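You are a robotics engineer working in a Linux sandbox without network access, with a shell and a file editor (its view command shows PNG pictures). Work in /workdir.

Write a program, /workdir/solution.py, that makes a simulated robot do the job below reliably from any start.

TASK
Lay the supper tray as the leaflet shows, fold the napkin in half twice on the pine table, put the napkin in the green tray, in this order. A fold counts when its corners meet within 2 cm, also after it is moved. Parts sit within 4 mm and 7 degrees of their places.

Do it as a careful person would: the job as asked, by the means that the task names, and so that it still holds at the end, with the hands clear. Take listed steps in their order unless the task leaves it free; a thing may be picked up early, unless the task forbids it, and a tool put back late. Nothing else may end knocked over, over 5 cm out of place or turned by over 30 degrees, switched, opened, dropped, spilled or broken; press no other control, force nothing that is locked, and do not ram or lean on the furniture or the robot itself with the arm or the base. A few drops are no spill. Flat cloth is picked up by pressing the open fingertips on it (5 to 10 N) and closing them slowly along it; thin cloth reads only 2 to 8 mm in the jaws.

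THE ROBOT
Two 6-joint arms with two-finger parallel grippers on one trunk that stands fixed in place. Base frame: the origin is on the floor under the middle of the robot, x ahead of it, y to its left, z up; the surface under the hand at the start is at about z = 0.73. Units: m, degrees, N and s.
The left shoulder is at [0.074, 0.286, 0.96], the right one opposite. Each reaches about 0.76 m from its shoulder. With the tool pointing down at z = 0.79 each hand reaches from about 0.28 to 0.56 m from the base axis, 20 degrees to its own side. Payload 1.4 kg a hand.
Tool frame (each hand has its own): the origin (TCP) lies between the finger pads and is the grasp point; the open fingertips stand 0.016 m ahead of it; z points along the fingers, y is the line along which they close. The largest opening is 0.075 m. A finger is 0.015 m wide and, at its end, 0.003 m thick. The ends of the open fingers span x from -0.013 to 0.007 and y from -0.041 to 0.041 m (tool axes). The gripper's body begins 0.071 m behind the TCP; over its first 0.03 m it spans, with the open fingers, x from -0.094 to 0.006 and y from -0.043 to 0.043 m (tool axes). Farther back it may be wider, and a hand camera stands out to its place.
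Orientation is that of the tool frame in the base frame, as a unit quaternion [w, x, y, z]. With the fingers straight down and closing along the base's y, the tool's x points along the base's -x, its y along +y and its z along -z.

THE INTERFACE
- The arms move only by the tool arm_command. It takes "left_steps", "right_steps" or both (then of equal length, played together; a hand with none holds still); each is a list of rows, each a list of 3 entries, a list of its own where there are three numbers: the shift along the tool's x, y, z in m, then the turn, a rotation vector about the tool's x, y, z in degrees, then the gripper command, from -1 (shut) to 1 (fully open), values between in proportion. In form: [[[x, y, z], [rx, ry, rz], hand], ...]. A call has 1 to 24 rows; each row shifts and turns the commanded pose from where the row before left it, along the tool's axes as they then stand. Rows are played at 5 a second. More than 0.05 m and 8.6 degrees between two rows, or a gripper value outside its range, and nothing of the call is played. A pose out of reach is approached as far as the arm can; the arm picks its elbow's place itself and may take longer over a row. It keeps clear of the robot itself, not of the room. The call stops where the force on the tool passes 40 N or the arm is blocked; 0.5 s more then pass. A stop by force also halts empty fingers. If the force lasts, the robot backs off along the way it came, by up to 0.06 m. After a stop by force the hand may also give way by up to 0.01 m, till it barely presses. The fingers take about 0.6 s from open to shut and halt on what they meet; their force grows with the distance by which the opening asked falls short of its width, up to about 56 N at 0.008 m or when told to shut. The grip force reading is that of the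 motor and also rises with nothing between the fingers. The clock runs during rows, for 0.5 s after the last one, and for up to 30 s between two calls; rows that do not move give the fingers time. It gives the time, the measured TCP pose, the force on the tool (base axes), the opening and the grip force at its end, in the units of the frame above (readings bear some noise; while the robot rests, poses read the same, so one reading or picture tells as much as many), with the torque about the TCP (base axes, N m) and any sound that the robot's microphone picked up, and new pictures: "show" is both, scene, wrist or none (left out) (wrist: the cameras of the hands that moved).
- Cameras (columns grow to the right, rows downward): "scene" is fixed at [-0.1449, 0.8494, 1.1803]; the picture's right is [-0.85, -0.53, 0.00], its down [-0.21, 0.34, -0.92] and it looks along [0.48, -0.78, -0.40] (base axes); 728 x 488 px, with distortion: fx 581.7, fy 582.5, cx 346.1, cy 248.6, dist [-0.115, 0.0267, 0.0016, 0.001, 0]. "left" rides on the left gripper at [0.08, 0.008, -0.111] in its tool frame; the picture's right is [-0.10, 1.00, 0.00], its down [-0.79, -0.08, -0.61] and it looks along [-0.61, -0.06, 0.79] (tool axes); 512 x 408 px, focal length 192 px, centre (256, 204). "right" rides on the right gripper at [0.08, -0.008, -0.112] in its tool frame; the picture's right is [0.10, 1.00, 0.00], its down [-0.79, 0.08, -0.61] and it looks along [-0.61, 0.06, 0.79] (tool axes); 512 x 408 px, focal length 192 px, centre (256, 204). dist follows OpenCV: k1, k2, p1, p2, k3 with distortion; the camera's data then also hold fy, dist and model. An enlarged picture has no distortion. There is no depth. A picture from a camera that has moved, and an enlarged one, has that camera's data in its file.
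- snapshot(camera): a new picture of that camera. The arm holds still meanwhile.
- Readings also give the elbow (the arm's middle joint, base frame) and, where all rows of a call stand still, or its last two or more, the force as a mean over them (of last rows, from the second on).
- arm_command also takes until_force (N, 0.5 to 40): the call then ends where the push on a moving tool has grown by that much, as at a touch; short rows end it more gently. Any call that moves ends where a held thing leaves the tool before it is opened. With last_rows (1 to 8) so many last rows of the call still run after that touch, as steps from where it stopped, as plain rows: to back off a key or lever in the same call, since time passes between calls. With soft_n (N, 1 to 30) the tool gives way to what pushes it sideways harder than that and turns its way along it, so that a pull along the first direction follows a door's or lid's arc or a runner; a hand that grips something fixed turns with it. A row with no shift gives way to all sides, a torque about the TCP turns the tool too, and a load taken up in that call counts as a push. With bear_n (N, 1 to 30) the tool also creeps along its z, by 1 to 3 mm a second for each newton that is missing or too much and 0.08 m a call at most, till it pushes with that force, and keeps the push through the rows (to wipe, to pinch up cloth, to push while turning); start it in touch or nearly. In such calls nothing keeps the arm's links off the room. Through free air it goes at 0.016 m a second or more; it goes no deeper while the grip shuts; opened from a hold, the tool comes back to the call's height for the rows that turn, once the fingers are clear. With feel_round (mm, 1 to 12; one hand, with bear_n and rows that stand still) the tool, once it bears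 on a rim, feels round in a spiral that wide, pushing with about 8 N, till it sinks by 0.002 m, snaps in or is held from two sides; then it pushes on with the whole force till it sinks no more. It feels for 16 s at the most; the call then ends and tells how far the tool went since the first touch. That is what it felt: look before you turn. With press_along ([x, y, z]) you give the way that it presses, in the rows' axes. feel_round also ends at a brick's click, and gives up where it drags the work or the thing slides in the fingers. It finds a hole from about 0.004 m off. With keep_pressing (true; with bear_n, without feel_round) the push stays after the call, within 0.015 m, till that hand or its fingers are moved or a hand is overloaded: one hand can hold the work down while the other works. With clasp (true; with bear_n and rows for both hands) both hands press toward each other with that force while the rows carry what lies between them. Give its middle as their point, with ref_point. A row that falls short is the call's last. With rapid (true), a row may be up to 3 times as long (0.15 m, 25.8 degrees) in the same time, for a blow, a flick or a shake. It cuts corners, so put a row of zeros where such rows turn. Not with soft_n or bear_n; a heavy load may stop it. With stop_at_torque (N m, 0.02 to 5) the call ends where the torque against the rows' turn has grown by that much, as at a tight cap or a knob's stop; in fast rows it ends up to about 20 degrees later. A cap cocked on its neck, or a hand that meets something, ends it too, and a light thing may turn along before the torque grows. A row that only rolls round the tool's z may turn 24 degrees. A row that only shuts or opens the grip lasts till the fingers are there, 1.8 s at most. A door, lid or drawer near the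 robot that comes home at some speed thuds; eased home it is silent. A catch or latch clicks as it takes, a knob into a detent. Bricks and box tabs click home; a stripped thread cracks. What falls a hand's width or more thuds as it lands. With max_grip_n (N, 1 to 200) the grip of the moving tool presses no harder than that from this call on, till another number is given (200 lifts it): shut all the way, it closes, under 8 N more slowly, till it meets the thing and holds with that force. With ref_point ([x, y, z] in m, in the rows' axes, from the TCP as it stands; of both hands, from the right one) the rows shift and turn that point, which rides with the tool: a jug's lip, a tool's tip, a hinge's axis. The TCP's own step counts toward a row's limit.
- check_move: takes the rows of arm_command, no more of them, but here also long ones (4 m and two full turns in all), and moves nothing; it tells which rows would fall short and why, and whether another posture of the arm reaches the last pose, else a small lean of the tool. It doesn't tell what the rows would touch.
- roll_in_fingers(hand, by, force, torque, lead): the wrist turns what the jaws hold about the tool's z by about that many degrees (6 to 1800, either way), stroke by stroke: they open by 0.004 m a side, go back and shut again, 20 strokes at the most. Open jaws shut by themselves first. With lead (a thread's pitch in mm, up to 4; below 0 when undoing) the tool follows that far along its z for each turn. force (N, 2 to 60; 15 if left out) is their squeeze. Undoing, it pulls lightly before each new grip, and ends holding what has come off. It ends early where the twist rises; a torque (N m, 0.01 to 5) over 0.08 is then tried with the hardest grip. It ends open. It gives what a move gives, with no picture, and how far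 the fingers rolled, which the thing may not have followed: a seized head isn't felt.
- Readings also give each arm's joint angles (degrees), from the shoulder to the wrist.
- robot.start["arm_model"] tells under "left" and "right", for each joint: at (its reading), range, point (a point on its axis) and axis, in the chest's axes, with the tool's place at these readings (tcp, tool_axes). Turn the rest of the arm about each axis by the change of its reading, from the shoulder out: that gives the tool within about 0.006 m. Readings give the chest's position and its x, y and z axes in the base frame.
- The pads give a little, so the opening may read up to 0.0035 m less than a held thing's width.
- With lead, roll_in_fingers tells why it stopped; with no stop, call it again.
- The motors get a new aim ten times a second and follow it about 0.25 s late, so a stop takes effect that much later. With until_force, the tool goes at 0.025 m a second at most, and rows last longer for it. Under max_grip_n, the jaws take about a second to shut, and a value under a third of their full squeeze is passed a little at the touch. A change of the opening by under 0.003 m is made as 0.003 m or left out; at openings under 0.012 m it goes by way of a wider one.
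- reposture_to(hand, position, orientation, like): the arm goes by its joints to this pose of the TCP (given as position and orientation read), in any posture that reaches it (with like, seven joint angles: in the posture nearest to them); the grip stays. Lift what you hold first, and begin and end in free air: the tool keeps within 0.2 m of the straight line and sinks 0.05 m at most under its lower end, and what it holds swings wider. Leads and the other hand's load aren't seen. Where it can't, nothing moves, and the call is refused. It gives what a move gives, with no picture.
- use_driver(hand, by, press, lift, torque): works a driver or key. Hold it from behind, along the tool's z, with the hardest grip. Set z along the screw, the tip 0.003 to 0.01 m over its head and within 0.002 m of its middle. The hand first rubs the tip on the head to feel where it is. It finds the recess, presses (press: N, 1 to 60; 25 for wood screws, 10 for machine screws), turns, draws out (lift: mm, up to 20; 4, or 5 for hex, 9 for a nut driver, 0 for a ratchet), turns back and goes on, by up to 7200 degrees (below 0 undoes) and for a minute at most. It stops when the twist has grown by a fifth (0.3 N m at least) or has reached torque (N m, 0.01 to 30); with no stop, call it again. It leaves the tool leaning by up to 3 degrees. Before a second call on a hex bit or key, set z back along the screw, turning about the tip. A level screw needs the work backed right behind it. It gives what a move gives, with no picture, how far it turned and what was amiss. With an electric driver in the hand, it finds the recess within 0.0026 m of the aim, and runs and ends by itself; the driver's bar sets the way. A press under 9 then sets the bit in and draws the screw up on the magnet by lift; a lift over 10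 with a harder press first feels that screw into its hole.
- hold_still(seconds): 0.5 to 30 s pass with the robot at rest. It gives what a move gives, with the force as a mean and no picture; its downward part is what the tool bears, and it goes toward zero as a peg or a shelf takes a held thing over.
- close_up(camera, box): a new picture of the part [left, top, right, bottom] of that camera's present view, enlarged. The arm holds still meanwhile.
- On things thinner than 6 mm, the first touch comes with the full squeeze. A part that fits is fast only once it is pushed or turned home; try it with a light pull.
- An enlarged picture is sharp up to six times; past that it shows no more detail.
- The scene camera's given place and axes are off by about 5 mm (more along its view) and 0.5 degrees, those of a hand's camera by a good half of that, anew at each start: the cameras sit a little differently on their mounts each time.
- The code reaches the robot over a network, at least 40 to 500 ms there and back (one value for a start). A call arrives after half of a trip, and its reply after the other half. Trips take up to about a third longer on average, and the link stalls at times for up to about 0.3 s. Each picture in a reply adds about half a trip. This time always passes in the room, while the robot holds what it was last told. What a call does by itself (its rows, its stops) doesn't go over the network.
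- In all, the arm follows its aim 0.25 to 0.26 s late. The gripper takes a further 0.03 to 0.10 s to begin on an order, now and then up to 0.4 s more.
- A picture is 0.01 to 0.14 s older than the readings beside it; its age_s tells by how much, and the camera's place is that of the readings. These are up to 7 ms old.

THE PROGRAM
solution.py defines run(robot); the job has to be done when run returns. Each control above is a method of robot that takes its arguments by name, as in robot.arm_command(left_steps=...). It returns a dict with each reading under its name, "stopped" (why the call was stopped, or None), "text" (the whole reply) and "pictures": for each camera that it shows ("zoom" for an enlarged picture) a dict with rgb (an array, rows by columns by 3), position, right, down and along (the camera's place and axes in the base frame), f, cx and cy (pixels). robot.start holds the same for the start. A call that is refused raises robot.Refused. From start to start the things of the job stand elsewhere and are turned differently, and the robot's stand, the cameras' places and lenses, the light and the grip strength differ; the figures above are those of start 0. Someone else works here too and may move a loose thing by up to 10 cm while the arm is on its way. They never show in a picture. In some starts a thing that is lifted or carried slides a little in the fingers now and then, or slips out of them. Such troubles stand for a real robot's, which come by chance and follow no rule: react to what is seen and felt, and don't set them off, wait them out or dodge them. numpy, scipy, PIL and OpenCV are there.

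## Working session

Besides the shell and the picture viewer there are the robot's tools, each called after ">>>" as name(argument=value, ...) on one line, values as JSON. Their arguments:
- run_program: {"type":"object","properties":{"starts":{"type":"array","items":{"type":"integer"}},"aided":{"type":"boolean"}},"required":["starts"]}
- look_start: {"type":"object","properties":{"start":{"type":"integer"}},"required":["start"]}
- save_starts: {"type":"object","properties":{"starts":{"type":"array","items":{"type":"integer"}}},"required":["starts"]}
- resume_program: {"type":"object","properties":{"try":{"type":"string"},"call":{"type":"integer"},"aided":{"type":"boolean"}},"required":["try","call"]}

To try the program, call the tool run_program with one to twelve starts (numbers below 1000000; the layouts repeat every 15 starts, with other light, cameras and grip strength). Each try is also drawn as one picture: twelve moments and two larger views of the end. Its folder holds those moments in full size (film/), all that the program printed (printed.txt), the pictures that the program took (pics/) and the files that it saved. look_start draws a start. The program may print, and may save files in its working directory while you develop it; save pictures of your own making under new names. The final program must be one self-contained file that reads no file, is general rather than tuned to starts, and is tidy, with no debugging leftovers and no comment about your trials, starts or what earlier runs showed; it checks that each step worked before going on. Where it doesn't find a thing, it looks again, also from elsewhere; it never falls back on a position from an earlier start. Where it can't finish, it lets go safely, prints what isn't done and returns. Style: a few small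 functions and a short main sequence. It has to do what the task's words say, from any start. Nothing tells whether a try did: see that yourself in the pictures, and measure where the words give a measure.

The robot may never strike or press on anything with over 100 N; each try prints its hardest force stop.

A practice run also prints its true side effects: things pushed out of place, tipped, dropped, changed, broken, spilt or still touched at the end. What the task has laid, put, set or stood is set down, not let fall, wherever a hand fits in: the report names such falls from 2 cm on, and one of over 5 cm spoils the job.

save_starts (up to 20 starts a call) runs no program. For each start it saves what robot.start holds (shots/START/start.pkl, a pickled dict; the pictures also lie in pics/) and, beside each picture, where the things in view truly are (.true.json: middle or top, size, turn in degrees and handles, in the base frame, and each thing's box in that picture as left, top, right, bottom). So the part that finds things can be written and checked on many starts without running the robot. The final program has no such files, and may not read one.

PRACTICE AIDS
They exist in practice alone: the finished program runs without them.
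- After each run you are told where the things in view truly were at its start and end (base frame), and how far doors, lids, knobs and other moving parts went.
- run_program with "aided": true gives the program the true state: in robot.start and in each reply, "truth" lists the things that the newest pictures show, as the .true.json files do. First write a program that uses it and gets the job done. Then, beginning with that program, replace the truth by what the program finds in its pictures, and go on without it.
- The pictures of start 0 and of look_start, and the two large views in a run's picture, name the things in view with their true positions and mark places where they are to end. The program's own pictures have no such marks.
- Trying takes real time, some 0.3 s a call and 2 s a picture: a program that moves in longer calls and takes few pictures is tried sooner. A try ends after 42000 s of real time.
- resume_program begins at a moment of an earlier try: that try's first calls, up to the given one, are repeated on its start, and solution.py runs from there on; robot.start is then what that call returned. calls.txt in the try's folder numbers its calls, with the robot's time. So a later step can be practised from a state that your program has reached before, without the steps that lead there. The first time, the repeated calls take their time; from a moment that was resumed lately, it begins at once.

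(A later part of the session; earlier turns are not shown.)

```bash
cd /workdir; ls runs | tail -14; wc -l src/*.py
```

```text
029_start109
029_start117
030_start106
030_start107
030_start108
030_start110
030_start111
030_start112
030_start114
030_start115
030_start118
030_start119
030_start124
030_start132
  189 src/a_base.py
  145 src/b_models.py
  281 src/c_seeing.py
   96 src/d_moving.py
  107 src/e_survey.py
  179 src/f_finding.py
  141 src/g_laying.py
  100 src/h_touch.py
  116 src/i_napkin.py
  205 src/j_folding.py
   39 src/k_main.py
 1598 total
```

```bash
cd /workdir; cat src/h_touch.py src/i_napkin.py src/j_folding.py src/k_main.py; cat dev/e19.py
```

```text
# ---------------------------------------------------------------- touching the cloth

STIFFNESS = np.array([80, 80, 80, 11, 10, 10])    # of the joints, in N m for each radian


def tip(arm):
    return apply(arm.tool(), (0, 0, TIP))


def bearing(arm, target, force):
    """The command under which the fingertips, held up at this pose, press straight down with that force."""
    joints = arm.joints_for(target)[0]
    jacobian = arm.chain.forward(joints + arm.estimate.get(arm.hand)[:6])[1]
    torques = jacobian.T @ np.r_[-force * UP, np.cross(TIP * target[:3, 2], -force * UP)]
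    return arm.chain.forward(joints + torques / STIFFNESS)[0]


def stroke(plans, **options):
    """Lead each arm through its rows of (pose, opening, downward force)."""
    if min(arm.room(target) for arm, plan in plans.items() for target, _, _ in plan) < 0:
        raise Failed("a pose is out of reach")
    for arm, plan in plans.items():
        arm.load = max(arm.load, *(force for _, _, force in plan))
    reply = play({arm: [(bearing(arm, target, force), opening) for target, opening, force in plan]
                  for arm, plan in plans.items()}, **options)
    if reply["stopped"]:
        raise Failed(f"a stroke was stopped: {reply['stopped']}")
    for arm, plan in plans.items():
        arm.load = plan[-1][2]
    return reply


def feel_height(arm, height):
    """Take in that the fingertips rest this high above the table."""
    def residuals(mean):
        return (apply(arm.tool(mean=mean), (0, 0, TIP))[2:] - TABLE - height) / 0.0006
    arm.estimate.update(residuals, [arm.hand, arm.slack], 12)


def reaching(arm, points, choices, opening):
    """The first of these tool axes that takes the fingertips to all the points with ease, or else the best."""
    body = hand_points(opening)
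    body = body[body[:, 2] < -0.03]

    def ease_of(target):
        placed = apply(target, body)
        gap = min(clearance(arm.estimate, placed), box_gaps(arm.estimate, placed, BOXES).min(),
                  placed[:, 2].min() - TABLE)
        return min(arm.room(target) / 22, gap / 0.01, 1)

    merits = []
    for axes in choices:
        merits.append(min(ease_of(tips_at(point, axes)) for point in points))
        if merits[-1] == 1:
            break
    TRACE("reaching", arm.hand, int(np.argmax(merits)), round(max(merits), 2))  # DEV
    if max(merits) < 0.1:
        raise Failed("the napkin is out of reach")
    return choices[np.argmax(merits)]


def hover(targets, opening):
    """Bring the hands above these poses; what each sees from there."""
    roomy = all(arm.room(shifted(target, 0.07 * UP)) > 0 for arm, target in targets.items())
    reply = move({arm: [shifted(target, height * UP) for height in [0.07] * roomy + [HOVER]]
                  for arm, target in targets.items()}, opening=opening, show="wrist")
    return {arm: look(arm, reply) for arm in targets}


def press(targets, force):
    """Set the fingertips down at these poses and let them bear on the table."""
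    move({arm: [shifted(target, 0.022 * UP)] for arm, target in targets.items()}, step=0.02, max_grip_n=200)
    stages = list(zip((0.012, 0.005, 0, 0, 0, 0), np.array([0, 0, 0, 1, 2, 3]) * force / 3))
    stroke({arm: [(shifted(target, height * UP), arm.asked, load) for height, load in stages]
            for arm, target in targets.items()})
    TRACE("drift", "press", targets)  # DEV


def ease_off(targets, *heights):
    """Take the load off the fingertips, which press at these poses, and raise them."""
    TRACE("drift", "ease", targets)  # DEV
    stroke({arm: [(target, arm.asked, arm.load / 2)]
            + [(shifted(target, height * UP), arm.asked, 0) for height in (0, *heights)]
            for arm, target in targets.items()})


def shut(arms, height, **options):
    """Shut the jaws on the gathered cloth, with the fingertips clear of the table so that they draw no more in."""
    if max(abs(tip(arm)[2] - TABLE - height) for arm in arms) > 0.0015:
        steer({arm: shifted(arm.tool(), (TABLE + height - tip(arm)[2]) * UP) for arm in arms})
    reply = grip(arms, 0.0, 4, **options)
    TRACE("HELD", [round(a.opening * 1e3, 1) for a in arms], [float(round((tip(a)[2] - TABLE) * 1e3, 1)) for a in arms])  # DEV
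    return reply


def check_held(arms):
    if min(arm.opening for arm in arms) < 0.0004:
        raise Failed("the napkin is not in the fingers")


# ---------------------------------------------------------------- spreading the napkin

# The napkin's corners in its own frame: far left, near left, near right, far right.
SQUARE = np.pad(rectangle(1, 1), ((0, 0), (0, 1)))


def cloth_points(masks, frame):
    """The points that the napkin covers, in a frame that lies on it or near it."""
    blue = ndimage.binary_opening(masks["cloth"])
    patches = ndimage.label(ndimage.binary_dilation(blue, iterations=5))[0]
    nearness = np.exp(-np.sum((GRID[blue] - frame[:2, 3]) ** 2, axis=1) / 0.2 ** 2)
    if nearness.sum() < 100:
        raise Failed("the napkin is not in sight")
    blue &= patches == np.bincount(patches[blue], nearness).argmax()
    striped = ndimage.binary_dilation(blue, np.ones((1, 9))) & (masks["cloth"] | masks["white"])
    return (GRID[striped] - frame[:2, 3]) @ frame[:2, :2]


def find_napkin(arms, near=None):
    """The napkin's frame, its corners, and which of those lie clear of other things."""
    estimate = arms[0].estimate
    if near is None:
        near = (estimate.get("tray") + estimate.get("green tray"))[:3] / 2 + 0.12 * AHEAD
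    points = cloth_points(overview(arms), pose(near))
    yaw = (cv2.minAreaRect(np.float32(points))[2] + 45) % 90 - 45
    farthest = (points @ apply(flat_pose(0, 0, 0, yaw), SQUARE)[:, :2].T).argmax(axis=0)
    corners = np.c_[points[farthest] + near[:2], np.full(4, TABLE)] + 0.003 * SQUARE    # blur rounds them off
    clear = box_gaps(estimate, corners + 0.01 * UP, ["green tray", "stand"]) > 0.003
    TRACE("corners", corners, clear)  # DEV
    return corners, clear


def frame_of(corners, model, weights=(1, 1, 1, 1)):
    """The level frame in which the model's corners come nearest to these."""
    middles = [np.average(points, axis=0, weights=weights) for points in (corners, model)]
    seen, own = ((points - middle) @ (1, 1j, 0) for points, middle in zip((corners, model), middles))
    return flat_pose(*middles[0], np.angle(np.sum(weights * seen * own.conj()), deg=True)) @ pose(-middles[1])


def free_place(estimate, half, gaps, wish, stiffness):
    """The frame near the wish where a rectangle best keeps these gaps, and by how much it beats the wish."""
    def cost(middles, yaw):
        total = (middles - wish[:2, 3]) ** 2 @ stiffness + (0.0009 * yaw) ** 2
        total += 0.2 * np.maximum(middles[:, 0] - 0.56, 0) ** 2
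        for name in gaps.keys() & estimate.slots.keys():
            other = estimate.where(name)
            axes = np.c_[flat_pose(0, 0, 0, yaw)[:2, :2], other[:2, :2]]
            apart = np.abs((middles - other[:2, 3]) @ axes) - np.abs(axes.T @ axes) @ np.r_[half, BOXES[name].half]
            total += np.maximum(gaps[name] - apart.max(axis=1), 0) ** 2
        return np.sqrt(total.min()), *middles[total.argmin()], yaw

    nearby = GRID[np.abs(GRID - wish[:2, 3]).max(axis=2) < 0.15]
    least, x, y, yaw = min(cost(nearby, yaw) for yaw in range(-20, 21))
    return flat_pose(x, y, TABLE, yaw), cost(wish[None, :2, 3], yaw_of(wish[:3, 0]))[0] - least


def pull(ways, force=5):
    """Press each hand's fingertips on the cloth at one point and draw it to the other."""
    axes = {}
    for arm, ends in ways.items():
        yaw = yaw_of(ends[1] - arm.chain.points[0])
        axes[arm] = reaching(arm, [*ends, *(ends + HOVER * UP)],
                             [pointing(yaw, tilt) for tilt in range(15, 46, 5)], 0.014)
    starts = {arm: tips_at(ends[0] + CLOTH * UP, axes[arm]) for arm, ends in ways.items()}
    # The soft joints trail by some millimetres. Going ahead before going aside clears the tray's corner.
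    shifts = {arm: end - begin + 0.007 * unit(end - begin) for arm, (begin, end) in ways.items()}
    shares = np.linspace(0, 1, 3 + int(max(map(np.linalg.norm, shifts.values())) / 0.008))[1:]
    hover(starts, 0.014)
    press(starts, force)
    stroke({arm: [(shifted(starts[arm], shift * share ** np.array([0.8, 1.5, 1])), arm.asked, force)
                  for share in shares] for arm, shift in shifts.items()})
    ease_off({arm: shifted(starts[arm], shift) for arm, shift in shifts.items()}, 0.008, 0.025, HOVER)


def free_corner(arms, corner, frame):
    """Hold the napkin down and draw the green tray off the corner that is caught under it."""
    left, right = arms
    green = left.estimate.where("green tray")
    away = unit(green[:3, 3] - corner)
    inside = green[:3, 3] + 0.035 * away + (GREEN_FLOOR - CLOTH) * UP
    spot = apply(frame, np.clip(apply(np.linalg.inv(frame), corner - 0.11 * away), -0.135, 0.135))
    pull({left: np.array([inside, inside + 0.028 * away]), right: np.array([spot, spot - 0.02 * away])}, 16)
    left.estimate.put("green tray", shifted(green, 0.01 * away), ON_TABLE)


def spread_napkin(arms):
    """Draw the napkin flat and clear of the other things; its frame."""
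    estimate, model = arms[0].estimate, SQUARE * NAPKIN / 2
    gaps = {"green tray": 0.018, "tray": 0.002, "stand": 0.014, "leaflet": 0.012}
    corners = np.zeros((4, 3))
    for pulls in range(9):
        before, (corners, clear) = corners, find_napkin(arms)
        frame = frame_of(corners, model, clear + 0.05)
        caught = (np.linalg.norm(corners - before, axis=1) < 0.006) & (box_gaps(estimate, corners, ["green tray"]) < 0.003)
        if caught.any():
            TRACE("NOTE caught")  # DEV
            free_corner(arms, corners[caught][0], frame)
            continue
        place, gain = free_place(estimate, model[0, :2], gaps, frame, (0.002, 0.002))
        slack, *pair = max((clear[i] * clear[j] * (np.linalg.norm(model[i] - model[j])
                                                   - np.linalg.norm(corners[i] - corners[j])), i, j)
                           for i, j in itertools.product((0, 1), (2, 3)))
        TRACE("NOTE spread", np.round(difference(frame, place)[[0, 1, 5]] * [1e3, 1e3, 57.3]), "gain", round(gain * 1e3), "slack", round(slack * 1e3), pair)  # DEV
        if slack < 0.016 and gain < 0.008 + 0.001 * pulls:
            break
        if slack > 0.016:
            inward = -0.028 * SQUARE[pair]
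            begins, ends = corners[pair] + inward @ frame[:3, :3].T, apply(place, model[pair] + inward)
        else:
            lead = 0.06 if (place - frame)[0, 3] > -0.005 else -0.04
            spots = np.array([(lead, 0.09, 0), (lead, -0.12, 0)])
            begins, ends = apply(frame, spots), apply(place, spots)
        pull({arm: np.array(way) for arm, way in zip(arms, zip(begins, ends))})
    return frame


# ---------------------------------------------------------------- folding the napkin

def extent(values):
    if len(values) < 10:
        raise Failed("the napkin's edge is not in sight")
    return np.quantile(values, (0.002, 0.998))


def side_of(view, frame):
    """Of the napkin's side at this frame's origin: where it begins and ends along x, and where it lies along y."""
    x, y = cloth_points(from_above(view), frame).T
    outward = y * view.arm.side
    near, far = extent(x[(outward < -0.02) & (outward > -0.06)])
    TRACE("side", view.arm.hand, round(near * 1e3), round(far * 1e3))  # DEV
    return near, far, view.arm.side * extent(outward[np.abs(x) < 0.03])[1]


def pinch_fold_line(arms, frame):
    """Pinch up a ridge across the napkin's middle, one hand at each side; the hands' axes."""
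    wide, narrow, force, inset = 0.053, 0.022, 9, 0.016
    sides = {arm: frame @ pose((0, arm.side * NAPKIN / 2, 0)) for arm in arms}
    spots = {arm: apply(side, (0, -arm.side * inset, CLOTH)) for arm, side in sides.items()}
    axes = {arm: reaching(arm, [spot, spot + HOVER * UP],
                          [frame[:3, :3] @ pointing(-arm.side * yaw, tilt)
                           for yaw in (90, 82, 74) for tilt in range(5, 36, 5)], wide) for arm, spot in spots.items()}
    targets = {}
    for arm, view in hover({arm: tips_at(spots[arm], axes[arm]) for arm in arms}, wide).items():
        near, far, edge = side_of(view, sides[arm])
        if abs(far - near - NAPKIN) > 0.016 or abs(edge) > 0.025:
            raise Failed("the napkin does not lie flat under the hands")
        sides[arm] = sides[arm] @ pose(((near + far) / 2 + 0.0015, edge, 0))
        targets[arm] = tips_at(apply(sides[arm], (0, -arm.side * inset, CLOTH)), axes[arm])
    press(targets, force)
    for arm in arms:
        feel_height(arm, CLOTH)
    rub(targets, narrow)
    TRACE("napkin", "gathered")  # DEV
    ease_off(targets, 0.004, 0.008)
    reply = shut(arms, 0.006, show="wrist")
    TRACE("napkin", "pinched")  # DEV
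    halves = [side_of(look(arm, reply), pose(tip(arm) + arm.side * inset * frame[:3, 1], frame[:3, :3]))[:2]
              for arm in arms]
    if np.abs(np.abs(halves) - (NAPKIN / 2 - RIDGE)).max() > 0.008:
        grip(arms, narrow)
        press(targets, force)
        rub(targets, 0.064)
        ease_off(targets, 0.01, 0.03)
        raise Failed("the ridge is not in the napkin's middle")
    check_held(arms)
    return {arm: frame[:3, :3].T @ axes[arm] for arm in arms}


RIDGE = 0.018


def rub(targets, opening):
    """Slowly close or open the fingers while they press at these poses."""
    stroke({arm: [(target, width, arm.load) for width in np.linspace(arm.asked, opening, 7)[1:]]
            for arm, target in targets.items()})


def fold_across(arms):
    """The first fold: lift the napkin by its middle line and lay it down with both halves trailing."""
    estimate = arms[0].estimate
    frame = spread_napkin(arms)
    gaps = {"green tray": 0.05, "tray": 0.022, "stand": 0.025, "leaflet": 0.005}
    wish = flat_pose(estimate.get("tray")[0] + 0.22, -0.125)
    place = free_place(estimate, (0.1, NAPKIN / 2), gaps, wish, (0.002, 0.01))[0]
    TRACE("NOTE strip", np.round(place[:2, 3] - [estimate.get("tray")[0], 0], 3), round(yaw_of(place[:3, 0])))  # DEV
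    axes = pinch_fold_line(arms, frame)
    half = np.linalg.norm(tip(arms[0]) - tip(arms[1])) / 2 + 0.001
    hem = apply(place, np.linspace((0.1, -half, 0.005), (0.1, half, 0.005), 9))
    run = np.clip(box_gaps(estimate, hem + 0.05 * UP, ["leaflet"]).min() - 0.045, 0, 0.04)

    def station(arm, base, x, height, lean):
        point = apply(base, (x, arm.side * half, height))
        leans = sorted(range(0, 61, 5), key=lambda other: abs(other - lean))
        return tips_at(point, reaching(arm, [point], [base[:3, :3] @ leaned(axes[arm], AHEAD, a) for a in leans], 0))

    move({arm: [shifted(arm.tool(), 0.04 * UP), station(arm, frame, 0, 0.175, 10),
                station(arm, place, 0.1 + run, 0.17, 40)] for arm in arms}, step=0.02)
    check_held(arms)
    way = [(0.09 + run, 0.15, 40), (0.0, 0.10, 40), (-0.062, 0.03, 25), (-0.09, 0.012, 25)]
    move({arm: [station(arm, place, *stop) for stop in way] for arm in arms}, step=0.02)
    check_held(arms)
    move({arm: [shifted(arm.tool(), (-0.002, 0, 0.004))] for arm in arms}, opening=0.016)
    move({arm: [shifted(arm.tool(), by) for by in ((-0.006, 0, 0.025), (0, 0, 0.075))] for arm in arms}, step=0.015)
    return place[:3, 3]


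def scoop_end(arm, end):
    """Gather both layers at this frame's origin: one finger holds them down, the other sweeps in from the table."""
    wide, narrow, force, depth = 0.052, 0.022, 6, 0.044
    axes = reaching(arm, [apply(end, (0, -0.02, height)) for height in (0, HOVER)],
                    [end[:3, :3] @ pointing(yaw, tilt) for yaw in (0, 8, 16) for tilt in (20, 25, 30, 35)], wide)

    def sweep(opening):
        rolled = leaned(axes, -end[:3, 1], np.degrees(2 * CLOTH / (opening + 0.005)))
        return finger_at(apply(end, (0, -depth, 2 * CLOTH)), rolled, -end[:3, 1], opening)

    x, y = cloth_points(from_above(hover({arm: sweep(wide)}, wide)[arm]), end).T
    end = end @ pose((0, extent(y[np.abs(x) < 0.02])[1], 0))
    TRACE("NOTE end", round(extent(y[np.abs(x) < 0.02])[1] * 1e3))  # DEV
    press({arm: sweep(wide)}, force)
    feel_height(arm, CLOTH)
    TRACE("tips", arm)  # DEV
    stroke({arm: [(sweep(opening), opening, force) for opening in np.linspace(wide, narrow, 8)[1:]]})
    ease_off({arm: advanced(arm.tool(), 0.3 * difference(arm.tool(), sweep(narrow)))}, 0.004, 0.008)
    TRACE("tips", arm)  # DEV
    shut([arm], 0.008)
    TRACE("tips", arm)  # DEV
    TRACE("napkin", "scooped")  # DEV
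    if not 0.0021 < arm.opening < 0.004:
        raise Failed("the fingers do not hold the two layers neatly")
    return axes


def fold_along(arms, near):
    """The second fold: roll the strip's left end over to its right end, low above the cloth, and stroke it out."""
    left, right = arms
    corners = find_napkin(arms, near)[0]
    TRACE("napkin", "FOLD1")  # DEV
    strip = frame_of(corners, SQUARE * NAPKIN * (0.25, 0.5, 0), np.array([1, 0.2, 0.2, 1]))
    move({left: [lookout(0.3, 0.2, 1.02, -10, 15)]})
    axes = scoop_end(right, strip @ pose((0, NAPKIN / 2, 0)))
    end = strip @ pose((0, -NAPKIN / 2, 0))
    last = reaching(right, [apply(end, (0, y, 0.01)) for y in (-0.01, 0.04)],
                    [end[:3, :3] @ pointing(0, tilt) for tilt in (20, 25, 30, 15)], 0.016)

    def station(y, height):
        share = np.interp(y, (0.12, 0.25), (1, 0))
        return tips_at(apply(end, (0, y, height)), turn(share * turn_of(last @ axes.T)) @ axes)

    reply = move({right: [station(y, height) for y, height in ((0.277, 0.032), (0.242, 0.045), (0.12, 0.045), (0.08, 0.045))]},
                 step=0.012, show="wrist")
    check_held([right])
    x, y = cloth_points(from_above(look(right, reply)), end).T
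    TRACE("NOTE right end", round(extent(y[np.abs(x) < 0.03])[0] * 1e3))  # DEV
    end = end @ pose((0, np.clip(extent(y[np.abs(x) < 0.03])[0], -0.03, 0.03), 0))
    TRACE("scene", apply(end, (0, 0.08, 0)), 0.14)  # DEV
    move({right: [station(0.056, 0.045), station(0.044, 0.018)]}, step=0.012, show="wrist")
    TRACE("napkin", "down")  # DEV
    move({right: [station(0.042, 0.013)]}, step=0.006, opening=0.016)
    move({right: [station(-0.012, 0.011), station(-0.012, 0.05), station(0.03, 0.10)]}, step=0.012, show="wrist")
    TRACE("scene", apply(end, (0, 0.08, 0)), 0.14)  # DEV
    TRACE("napkin", "swept")  # DEV
    return apply(end, (0, NAPKIN / 4, 0))


def take_by_fold(arm, edge):
    """Slide one finger under the fold at this frame's origin and shut the other on it; the hand's axes."""
    wide, depth, outward = 0.04, 0.018, edge[:3, 1]
    axes = reaching(arm, [apply(edge, (0, -0.03, height)) for height in (0.014, 0.014 + HOVER)],
                    [edge[:3, :3] @ leaned(pointing(0, tilt), -LEFT, lean)
                     for lean in (42, 47) for tilt in range(10, 36, 5)], wide)

    def below(y, opening=wide):
        return finger_at(apply(edge, (0, y, 0.002)), axes, outward, opening)

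    view = hover({arm: below(0.012)}, wide)[arm]
    x, y = cloth_points(from_above(view, TABLE + 0.008), edge).T
    fold = extent(y[np.abs(x) < 0.012])[1]
    TRACE("NOTE edge", round(fold * 1e3))  # DEV
    press({arm: below(fold + 0.01)}, 2.5)
    edge = shifted(edge, (arm.tool() - below(0))[2, 3] * UP)
    stroke({arm: [(below(fold + y), wide, 0.3) for y in np.linspace(0.01, -depth - 0.005, 6)]})
    TRACE("drift", "under", {arm: below(fold - depth)})  # DEV
    TRACE("tips", arm)  # DEV
    stroke({arm: [(below(fold - depth, opening), opening, 0) for opening in np.linspace(wide, 0, 7)[1:]]})
    TRACE("drift", "shut", {arm: below(fold - depth, 0)})  # DEV
    TRACE("tips", arm)  # DEV
    TRACE("HELD", round(arm.opening * 1e3, 1))  # DEV
    TRACE("napkin", "held")  # DEV
    check_held([arm])
    return edge[:3, :3].T @ axes


def put_away(arms, near):
    """Take the folded napkin by its last fold, draw it over the green tray's rim and lay it down inside."""
    left, right = arms
    corners = find_napkin(arms, near)[0]
    TRACE("napkin", "FOLD2")  # DEV
    move({right: [lookout(0.33, -0.36, 0.93, 20, 5)]})
    axes = take_by_fold(left, frame_of(corners, SQUARE * NAPKIN / 4) @ pose((0, NAPKIN / 4, 0)))
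    green = left.estimate.where("green tray")

    def station(y, height, raised):
        point = apply(green, (0, y, height))
        choices = [green[:3, :3] @ leaned(axes, LEFT, raised + more) for more in range(0, 41, 5)]
        return tips_at(point, reaching(left, [point], choices, 0.016))

    way = [(-0.17, 0.075, 0), (-0.07, 0.065, 0), (0, 0.055, 0), (0.066, 0.04, 12), (0.07, 0.025, 17)]
    move({left: [shifted(left.tool(), (0, 0.02, 0.03))]}, step=0.012)
    for stop in way:
        move({left: [station(*stop)]}, step=0.016)
        check_held([left])
        TRACE("scene", tip(left) - (0, 0.06, 0.02), 0.17)  # DEV
        TRACE("napkin", "carried")  # DEV
    grip([left], 0.016, 2)
    move({left: [station(0.1, 0.07, 17), station(0.08, 0.13, 30)]}, step=0.02)
    find_napkin(arms, green[:3, 3])
    TRACE("scene", green[:3, 3], 0.14)  # DEV
    TRACE("napkin", "TRAY")  # DEV


# ---------------------------------------------------------------- the job

def leave_cloth(arms):
    """Open the fingers and raise the hands that are near the table."""
    low = [arm for arm in arms if tip(arm)[2] < CLEAR]
    for arm in low:
        arm.aim, arm.load = arm.reading, 0.0
    if low:
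        play({arm: [(shifted(arm.aim, height * UP), max(arm.asked, 0.02)) for height in (0.003, 0.006, 0.02, 0.04, 0.06)]
              for arm in low})


def attempt(step, arms, *arguments):
    """Do a step with the napkin, and try again if it fails."""
    for tries_left in (3, 2, 1, 0):
        try:
            return step(arms, *arguments)
        except Failed as trouble:
            leave_cloth(arms)
            if not tries_left:
                raise
            print(f"Trying again: {trouble}")


def lay_tray(arms):
    left, right = arms
    move({left: [lookout(0.33, 0.4, 0.93, 0)]})
    search(right, list(VESSELS))
    for name in VESSELS:
        lay(right, name)
    travel(right, shifted(right.tool(), HOVER * UP), WIDE)
    attempt(spread_napkin, arms)    # it may cover a chopstick
    move({left: [shifted(left.tool(), 0.05 * LEFT), lookout(0.33, 0.4, 0.93, 0)]})
    for name in STICKS:
        lay(right, name)
    for name in misplaced(right):
        lay(right, name)


def main(r):
    est=Estimate(); arms=[Arm(r,h,est) for h in HANDS]; r.arms=arms; left,right=arms
    survey(arms)
    try: lay_tray(arms)
    except Failed: traceback.print_exc(file=sys.stdout); let_go(right)
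    for n in PLACES:
        if n in est.slots: print('FINAL',end=''); TRACE('error',right,n)
    p=attempt(fold_across,arms)
    p=attempt(fold_along,arms,p)
    attempt(put_away,arms,p)
```

```bash
cd /workdir; for s in 111 115 107 110 119; do echo "=== $s"; grep -E 'Trying|Failed|NOTE|HELD|napkin (pinched|FOLD1|scooped|down|swept|FOLD2|held|carried|TRAY)|Error|reaching' runs/030_start$s/out.txt | cut -c1-170 | tail -32; done
```

```text
=== 111
   NOTE spread [ 73. -30.   7.] gain 36 slack 140 [0, 2]
   reaching left 6 -0.01
Trying again: the napkin is out of reach
   NOTE spread [ 73. -33.   7.] gain 38 slack 140 [0, 2]
   reaching left 6 -0.01
Trying again: the napkin is out of reach
   NOTE spread [ 73. -32.   7.] gain 37 slack 140 [0, 2]
   reaching left 6 -0.01
Trying again: the napkin is out of reach
   NOTE spread [ 73. -32.   7.] gain 37 slack 140 [0, 2]
   reaching left 6 -0.01
    axes[arm] = reaching(arm, [*ends, *(ends + HOVER * UP)],
  File "solution.py", line 1196, in reaching
    raise Failed("the napkin is out of reach")
<run_path>.Failed: the napkin is out of reach
   NOTE spread [ 73. -32.   7.] gain 37 slack 140 [0, 2]
   reaching left 6 -0.01
Trying again: the napkin is out of reach
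   NOTE spread [ 73. -31.   7.] gain 36 slack 140 [0, 2]
   reaching left 6 -0.01
Trying again: the napkin is out of reach
   NOTE spread [ 73. -31.   7.] gain 36 slack 140 [0, 2]
   reaching left 6 -0.01
Trying again: the napkin is out of reach
   NOTE spread [ 73. -31.   7.] gain 36 slack 140 [0, 2]
   reaching left 6 -0.01
    axes[arm] = reaching(arm, [*ends, *(ends + HOVER * UP)],
  File "solution.py", line 1196, in reaching
    raise Failed("the napkin is out of reach")
<run_path>.Failed: the napkin is out of reach
=== 115
   NOTE spread [ 44. -43.   5.] gain 73 slack 9 [0, 2]
   reaching left 5 -0.54
Trying again: the napkin is out of reach
   NOTE spread [ 43. -41.   5.] gain 70 slack 9 [0, 2]
   reaching left 5 -0.54
Trying again: the napkin is out of reach
   NOTE spread [ 43. -41.   5.] gain 71 slack 12 [0, 2]
   reaching left 5 -0.54
Trying again: the napkin is out of reach
   NOTE spread [ 43. -41.   5.] gain 72 slack 10 [0, 2]
   reaching left 5 -0.54
    axes[arm] = reaching(arm, [*ends, *(ends + HOVER * UP)],
  File "solution.py", line 1196, in reaching
    raise Failed("the napkin is out of reach")
<run_path>.Failed: the napkin is out of reach
   NOTE spread [ 43. -41.   5.] gain 72 slack 10 [0, 2]
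   reaching left 5 -0.54
Trying again: the napkin is out of reach
   NOTE spread [ 43. -41.   5.] gain 72 slack 10 [0, 2]
   reaching left 5 -0.54
Trying again: the napkin is out of reach
   NOTE spread [ 43. -41.   5.] gain 72 slack 10 [0, 2]
   reaching left 5 -0.54
Trying again: the napkin is out of reach
   NOTE spread [ 42. -42.   5.] gain 71 slack 10 [0, 2]
   reaching left 5 -0.54
    axes[arm] = reaching(arm, [*ends, *(ends + HOVER * UP)],
  File "solution.py", line 1196, in reaching
    raise Failed("the napkin is out of reach")
<run_path>.Failed: the napkin is out of reach
=== 107
   NOTE spread [ 25. -33.   4.] gain 34 slack 16 [0, 2]
   reaching left 0 1
   reaching right 0 1
   NOTE spread [ 3. -5.  1.] gain 1 slack 10 [0, 2]
   NOTE spread [ 3. -4.  1.] gain 2 slack 10 [0, 2]
   NOTE strip [ 0.205 -0.138] 2
   reaching left 0 1
   reaching right 0 1
   HELD [1.9, 1.9] [7.6, 7.8]
  napkin pinched [[0.643, -0.185, 0.731], [0.613, 0.137, 0.731], [0.327, 0.116, 0.731], [0.361, -0.197, 0.731]] 0.749 0.9
Trying again: the ridge is not in the napkin's middle
   NOTE spread [-0. -3.  1.] gain 0 slack 32 [0, 2]
   reaching left 2 1
   reaching right 0 -0.08
Trying again: the napkin is out of reach
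   NOTE spread [ 1. -5.  0.] gain 1 slack 33 [0, 2]
   reaching left 2 1
   reaching right 0 -0.08
Trying again: the napkin is out of reach
   NOTE spread [-0. -5.  0.] gain 1 slack 32 [0, 2]
   reaching left 2 1
   reaching right 0 -0.08
    axes[arm] = reaching(arm, [*ends, *(ends + HOVER * UP)],
  File "solution.py", line 1196, in reaching
    raise Failed("the napkin is out of reach")
<run_path>.Failed: the napkin is out of reach
=== 110
   NOTE spread [-2. -9. -2.] gain 2 slack 1 [0, 2]
   NOTE spread [ -1. -10.  -2.] gain 3 slack 1 [0, 2]
   NOTE strip [ 0.199 -0.09 ] 4
   reaching left 4 1
   reaching right 4 1
   HELD [1.8, 1.8] [6.9, 4.8]
  napkin pinched [[0.711, -0.145, 0.731], [0.704, 0.179, 0.731], [0.417, 0.177, 0.731], [0.43, -0.146, 0.731]] 0.749 0.92
Trying again: the ridge is not in the napkin's middle
   NOTE spread [ 4. -9. -3.] gain 5 slack 12 [0, 2]
   NOTE strip [ 0.199 -0.088] 5
   reaching left 3 1
   reaching right 4 1
Trying again: the napkin does not lie flat under the hands
   NOTE spread [  4. -10.  -2.] gain 6 slack 14 [0, 2]
   NOTE strip [ 0.199 -0.088] 5
   reaching left 4 1
   reaching right 4 1
Trying again: the napkin does not lie flat under the hands
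   NOTE spread [ 5. -8. -2.] gain 5 slack 14 [0, 2]
   NOTE strip [ 0.199 -0.088] 5
   reaching left 4 1
   reaching right 4 1
    raise Failed("the napkin does not lie flat under the hands")
<run_path>.Failed: the napkin does not lie flat under the hands
=== 119
   reaching left 0 1
   reaching left 0 1
   reaching left 0 1
   reaching right 0 1
   reaching right 0 1
   reaching right 0 1
   reaching right 5 1
  napkin FOLD1 [[0.608, -0.3, 0.732], [0.618, 0.024, 0.732], [0.616, 0.031, 0.732], [0.606, -0.291, 0.731]] 0.745 0.54
   reaching right 1 1
   NOTE end 2
   HELD [1.8] [12.8]
  napkin scooped [[0.608, -0.292, 0.732], [0.614, 0.028, 0.736], [0.601, 0.035, 0.732], [0.606, -0.284, 0.731]] 0.755 0.51
Trying again: the fingers do not hold the two layers neatly
  napkin FOLD1 [[0.608, -0.292, 0.732], [0.615, 0.03, 0.731], [0.605, 0.035, 0.732], [0.606, -0.284, 0.731]] 0.746 0.53
   reaching right 1 1
   NOTE end -5
   HELD [2.0] [7.3]
  napkin scooped [[0.609, -0.284, 0.732], [0.609, 0.027, 0.762], [0.602, 0.037, 0.74], [0.605, -0.28, 0.731]] 0.762 0.5
Trying again: the fingers do not hold the two layers neatly
  napkin FOLD1 [[0.609, -0.284, 0.732], [0.612, 0.04, 0.732], [0.606, 0.04, 0.732], [0.605, -0.28, 0.731]] 0.746 0.52
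   reaching right 1 1
   NOTE end -6
   HELD [2.0] [14.7]
  napkin scooped [[0.61, -0.275, 0.732], [0.614, 0.038, 0.758], [0.609, 0.044, 0.744], [0.604, -0.273, 0.731]] 0.767 0.5
Trying again: the fingers do not hold the two layers neatly
  napkin FOLD1 [[0.61, -0.275, 0.732], [0.613, 0.048, 0.733], [0.608, 0.048, 0.732], [0.604, -0.273, 0.731]] 0.745 0.52
   reaching right 2 1
   NOTE end -6
   HELD [1.8] [10.5]
  napkin scooped [[0.61, -0.27, 0.732], [0.611, 0.048, 0.748], [0.605, 0.051, 0.737], [0.603, -0.269, 0.731]] 0.76 0.5
    raise Failed("the fingers do not hold the two layers neatly")
<run_path>.Failed: the fingers do not hold the two layers neatly
```

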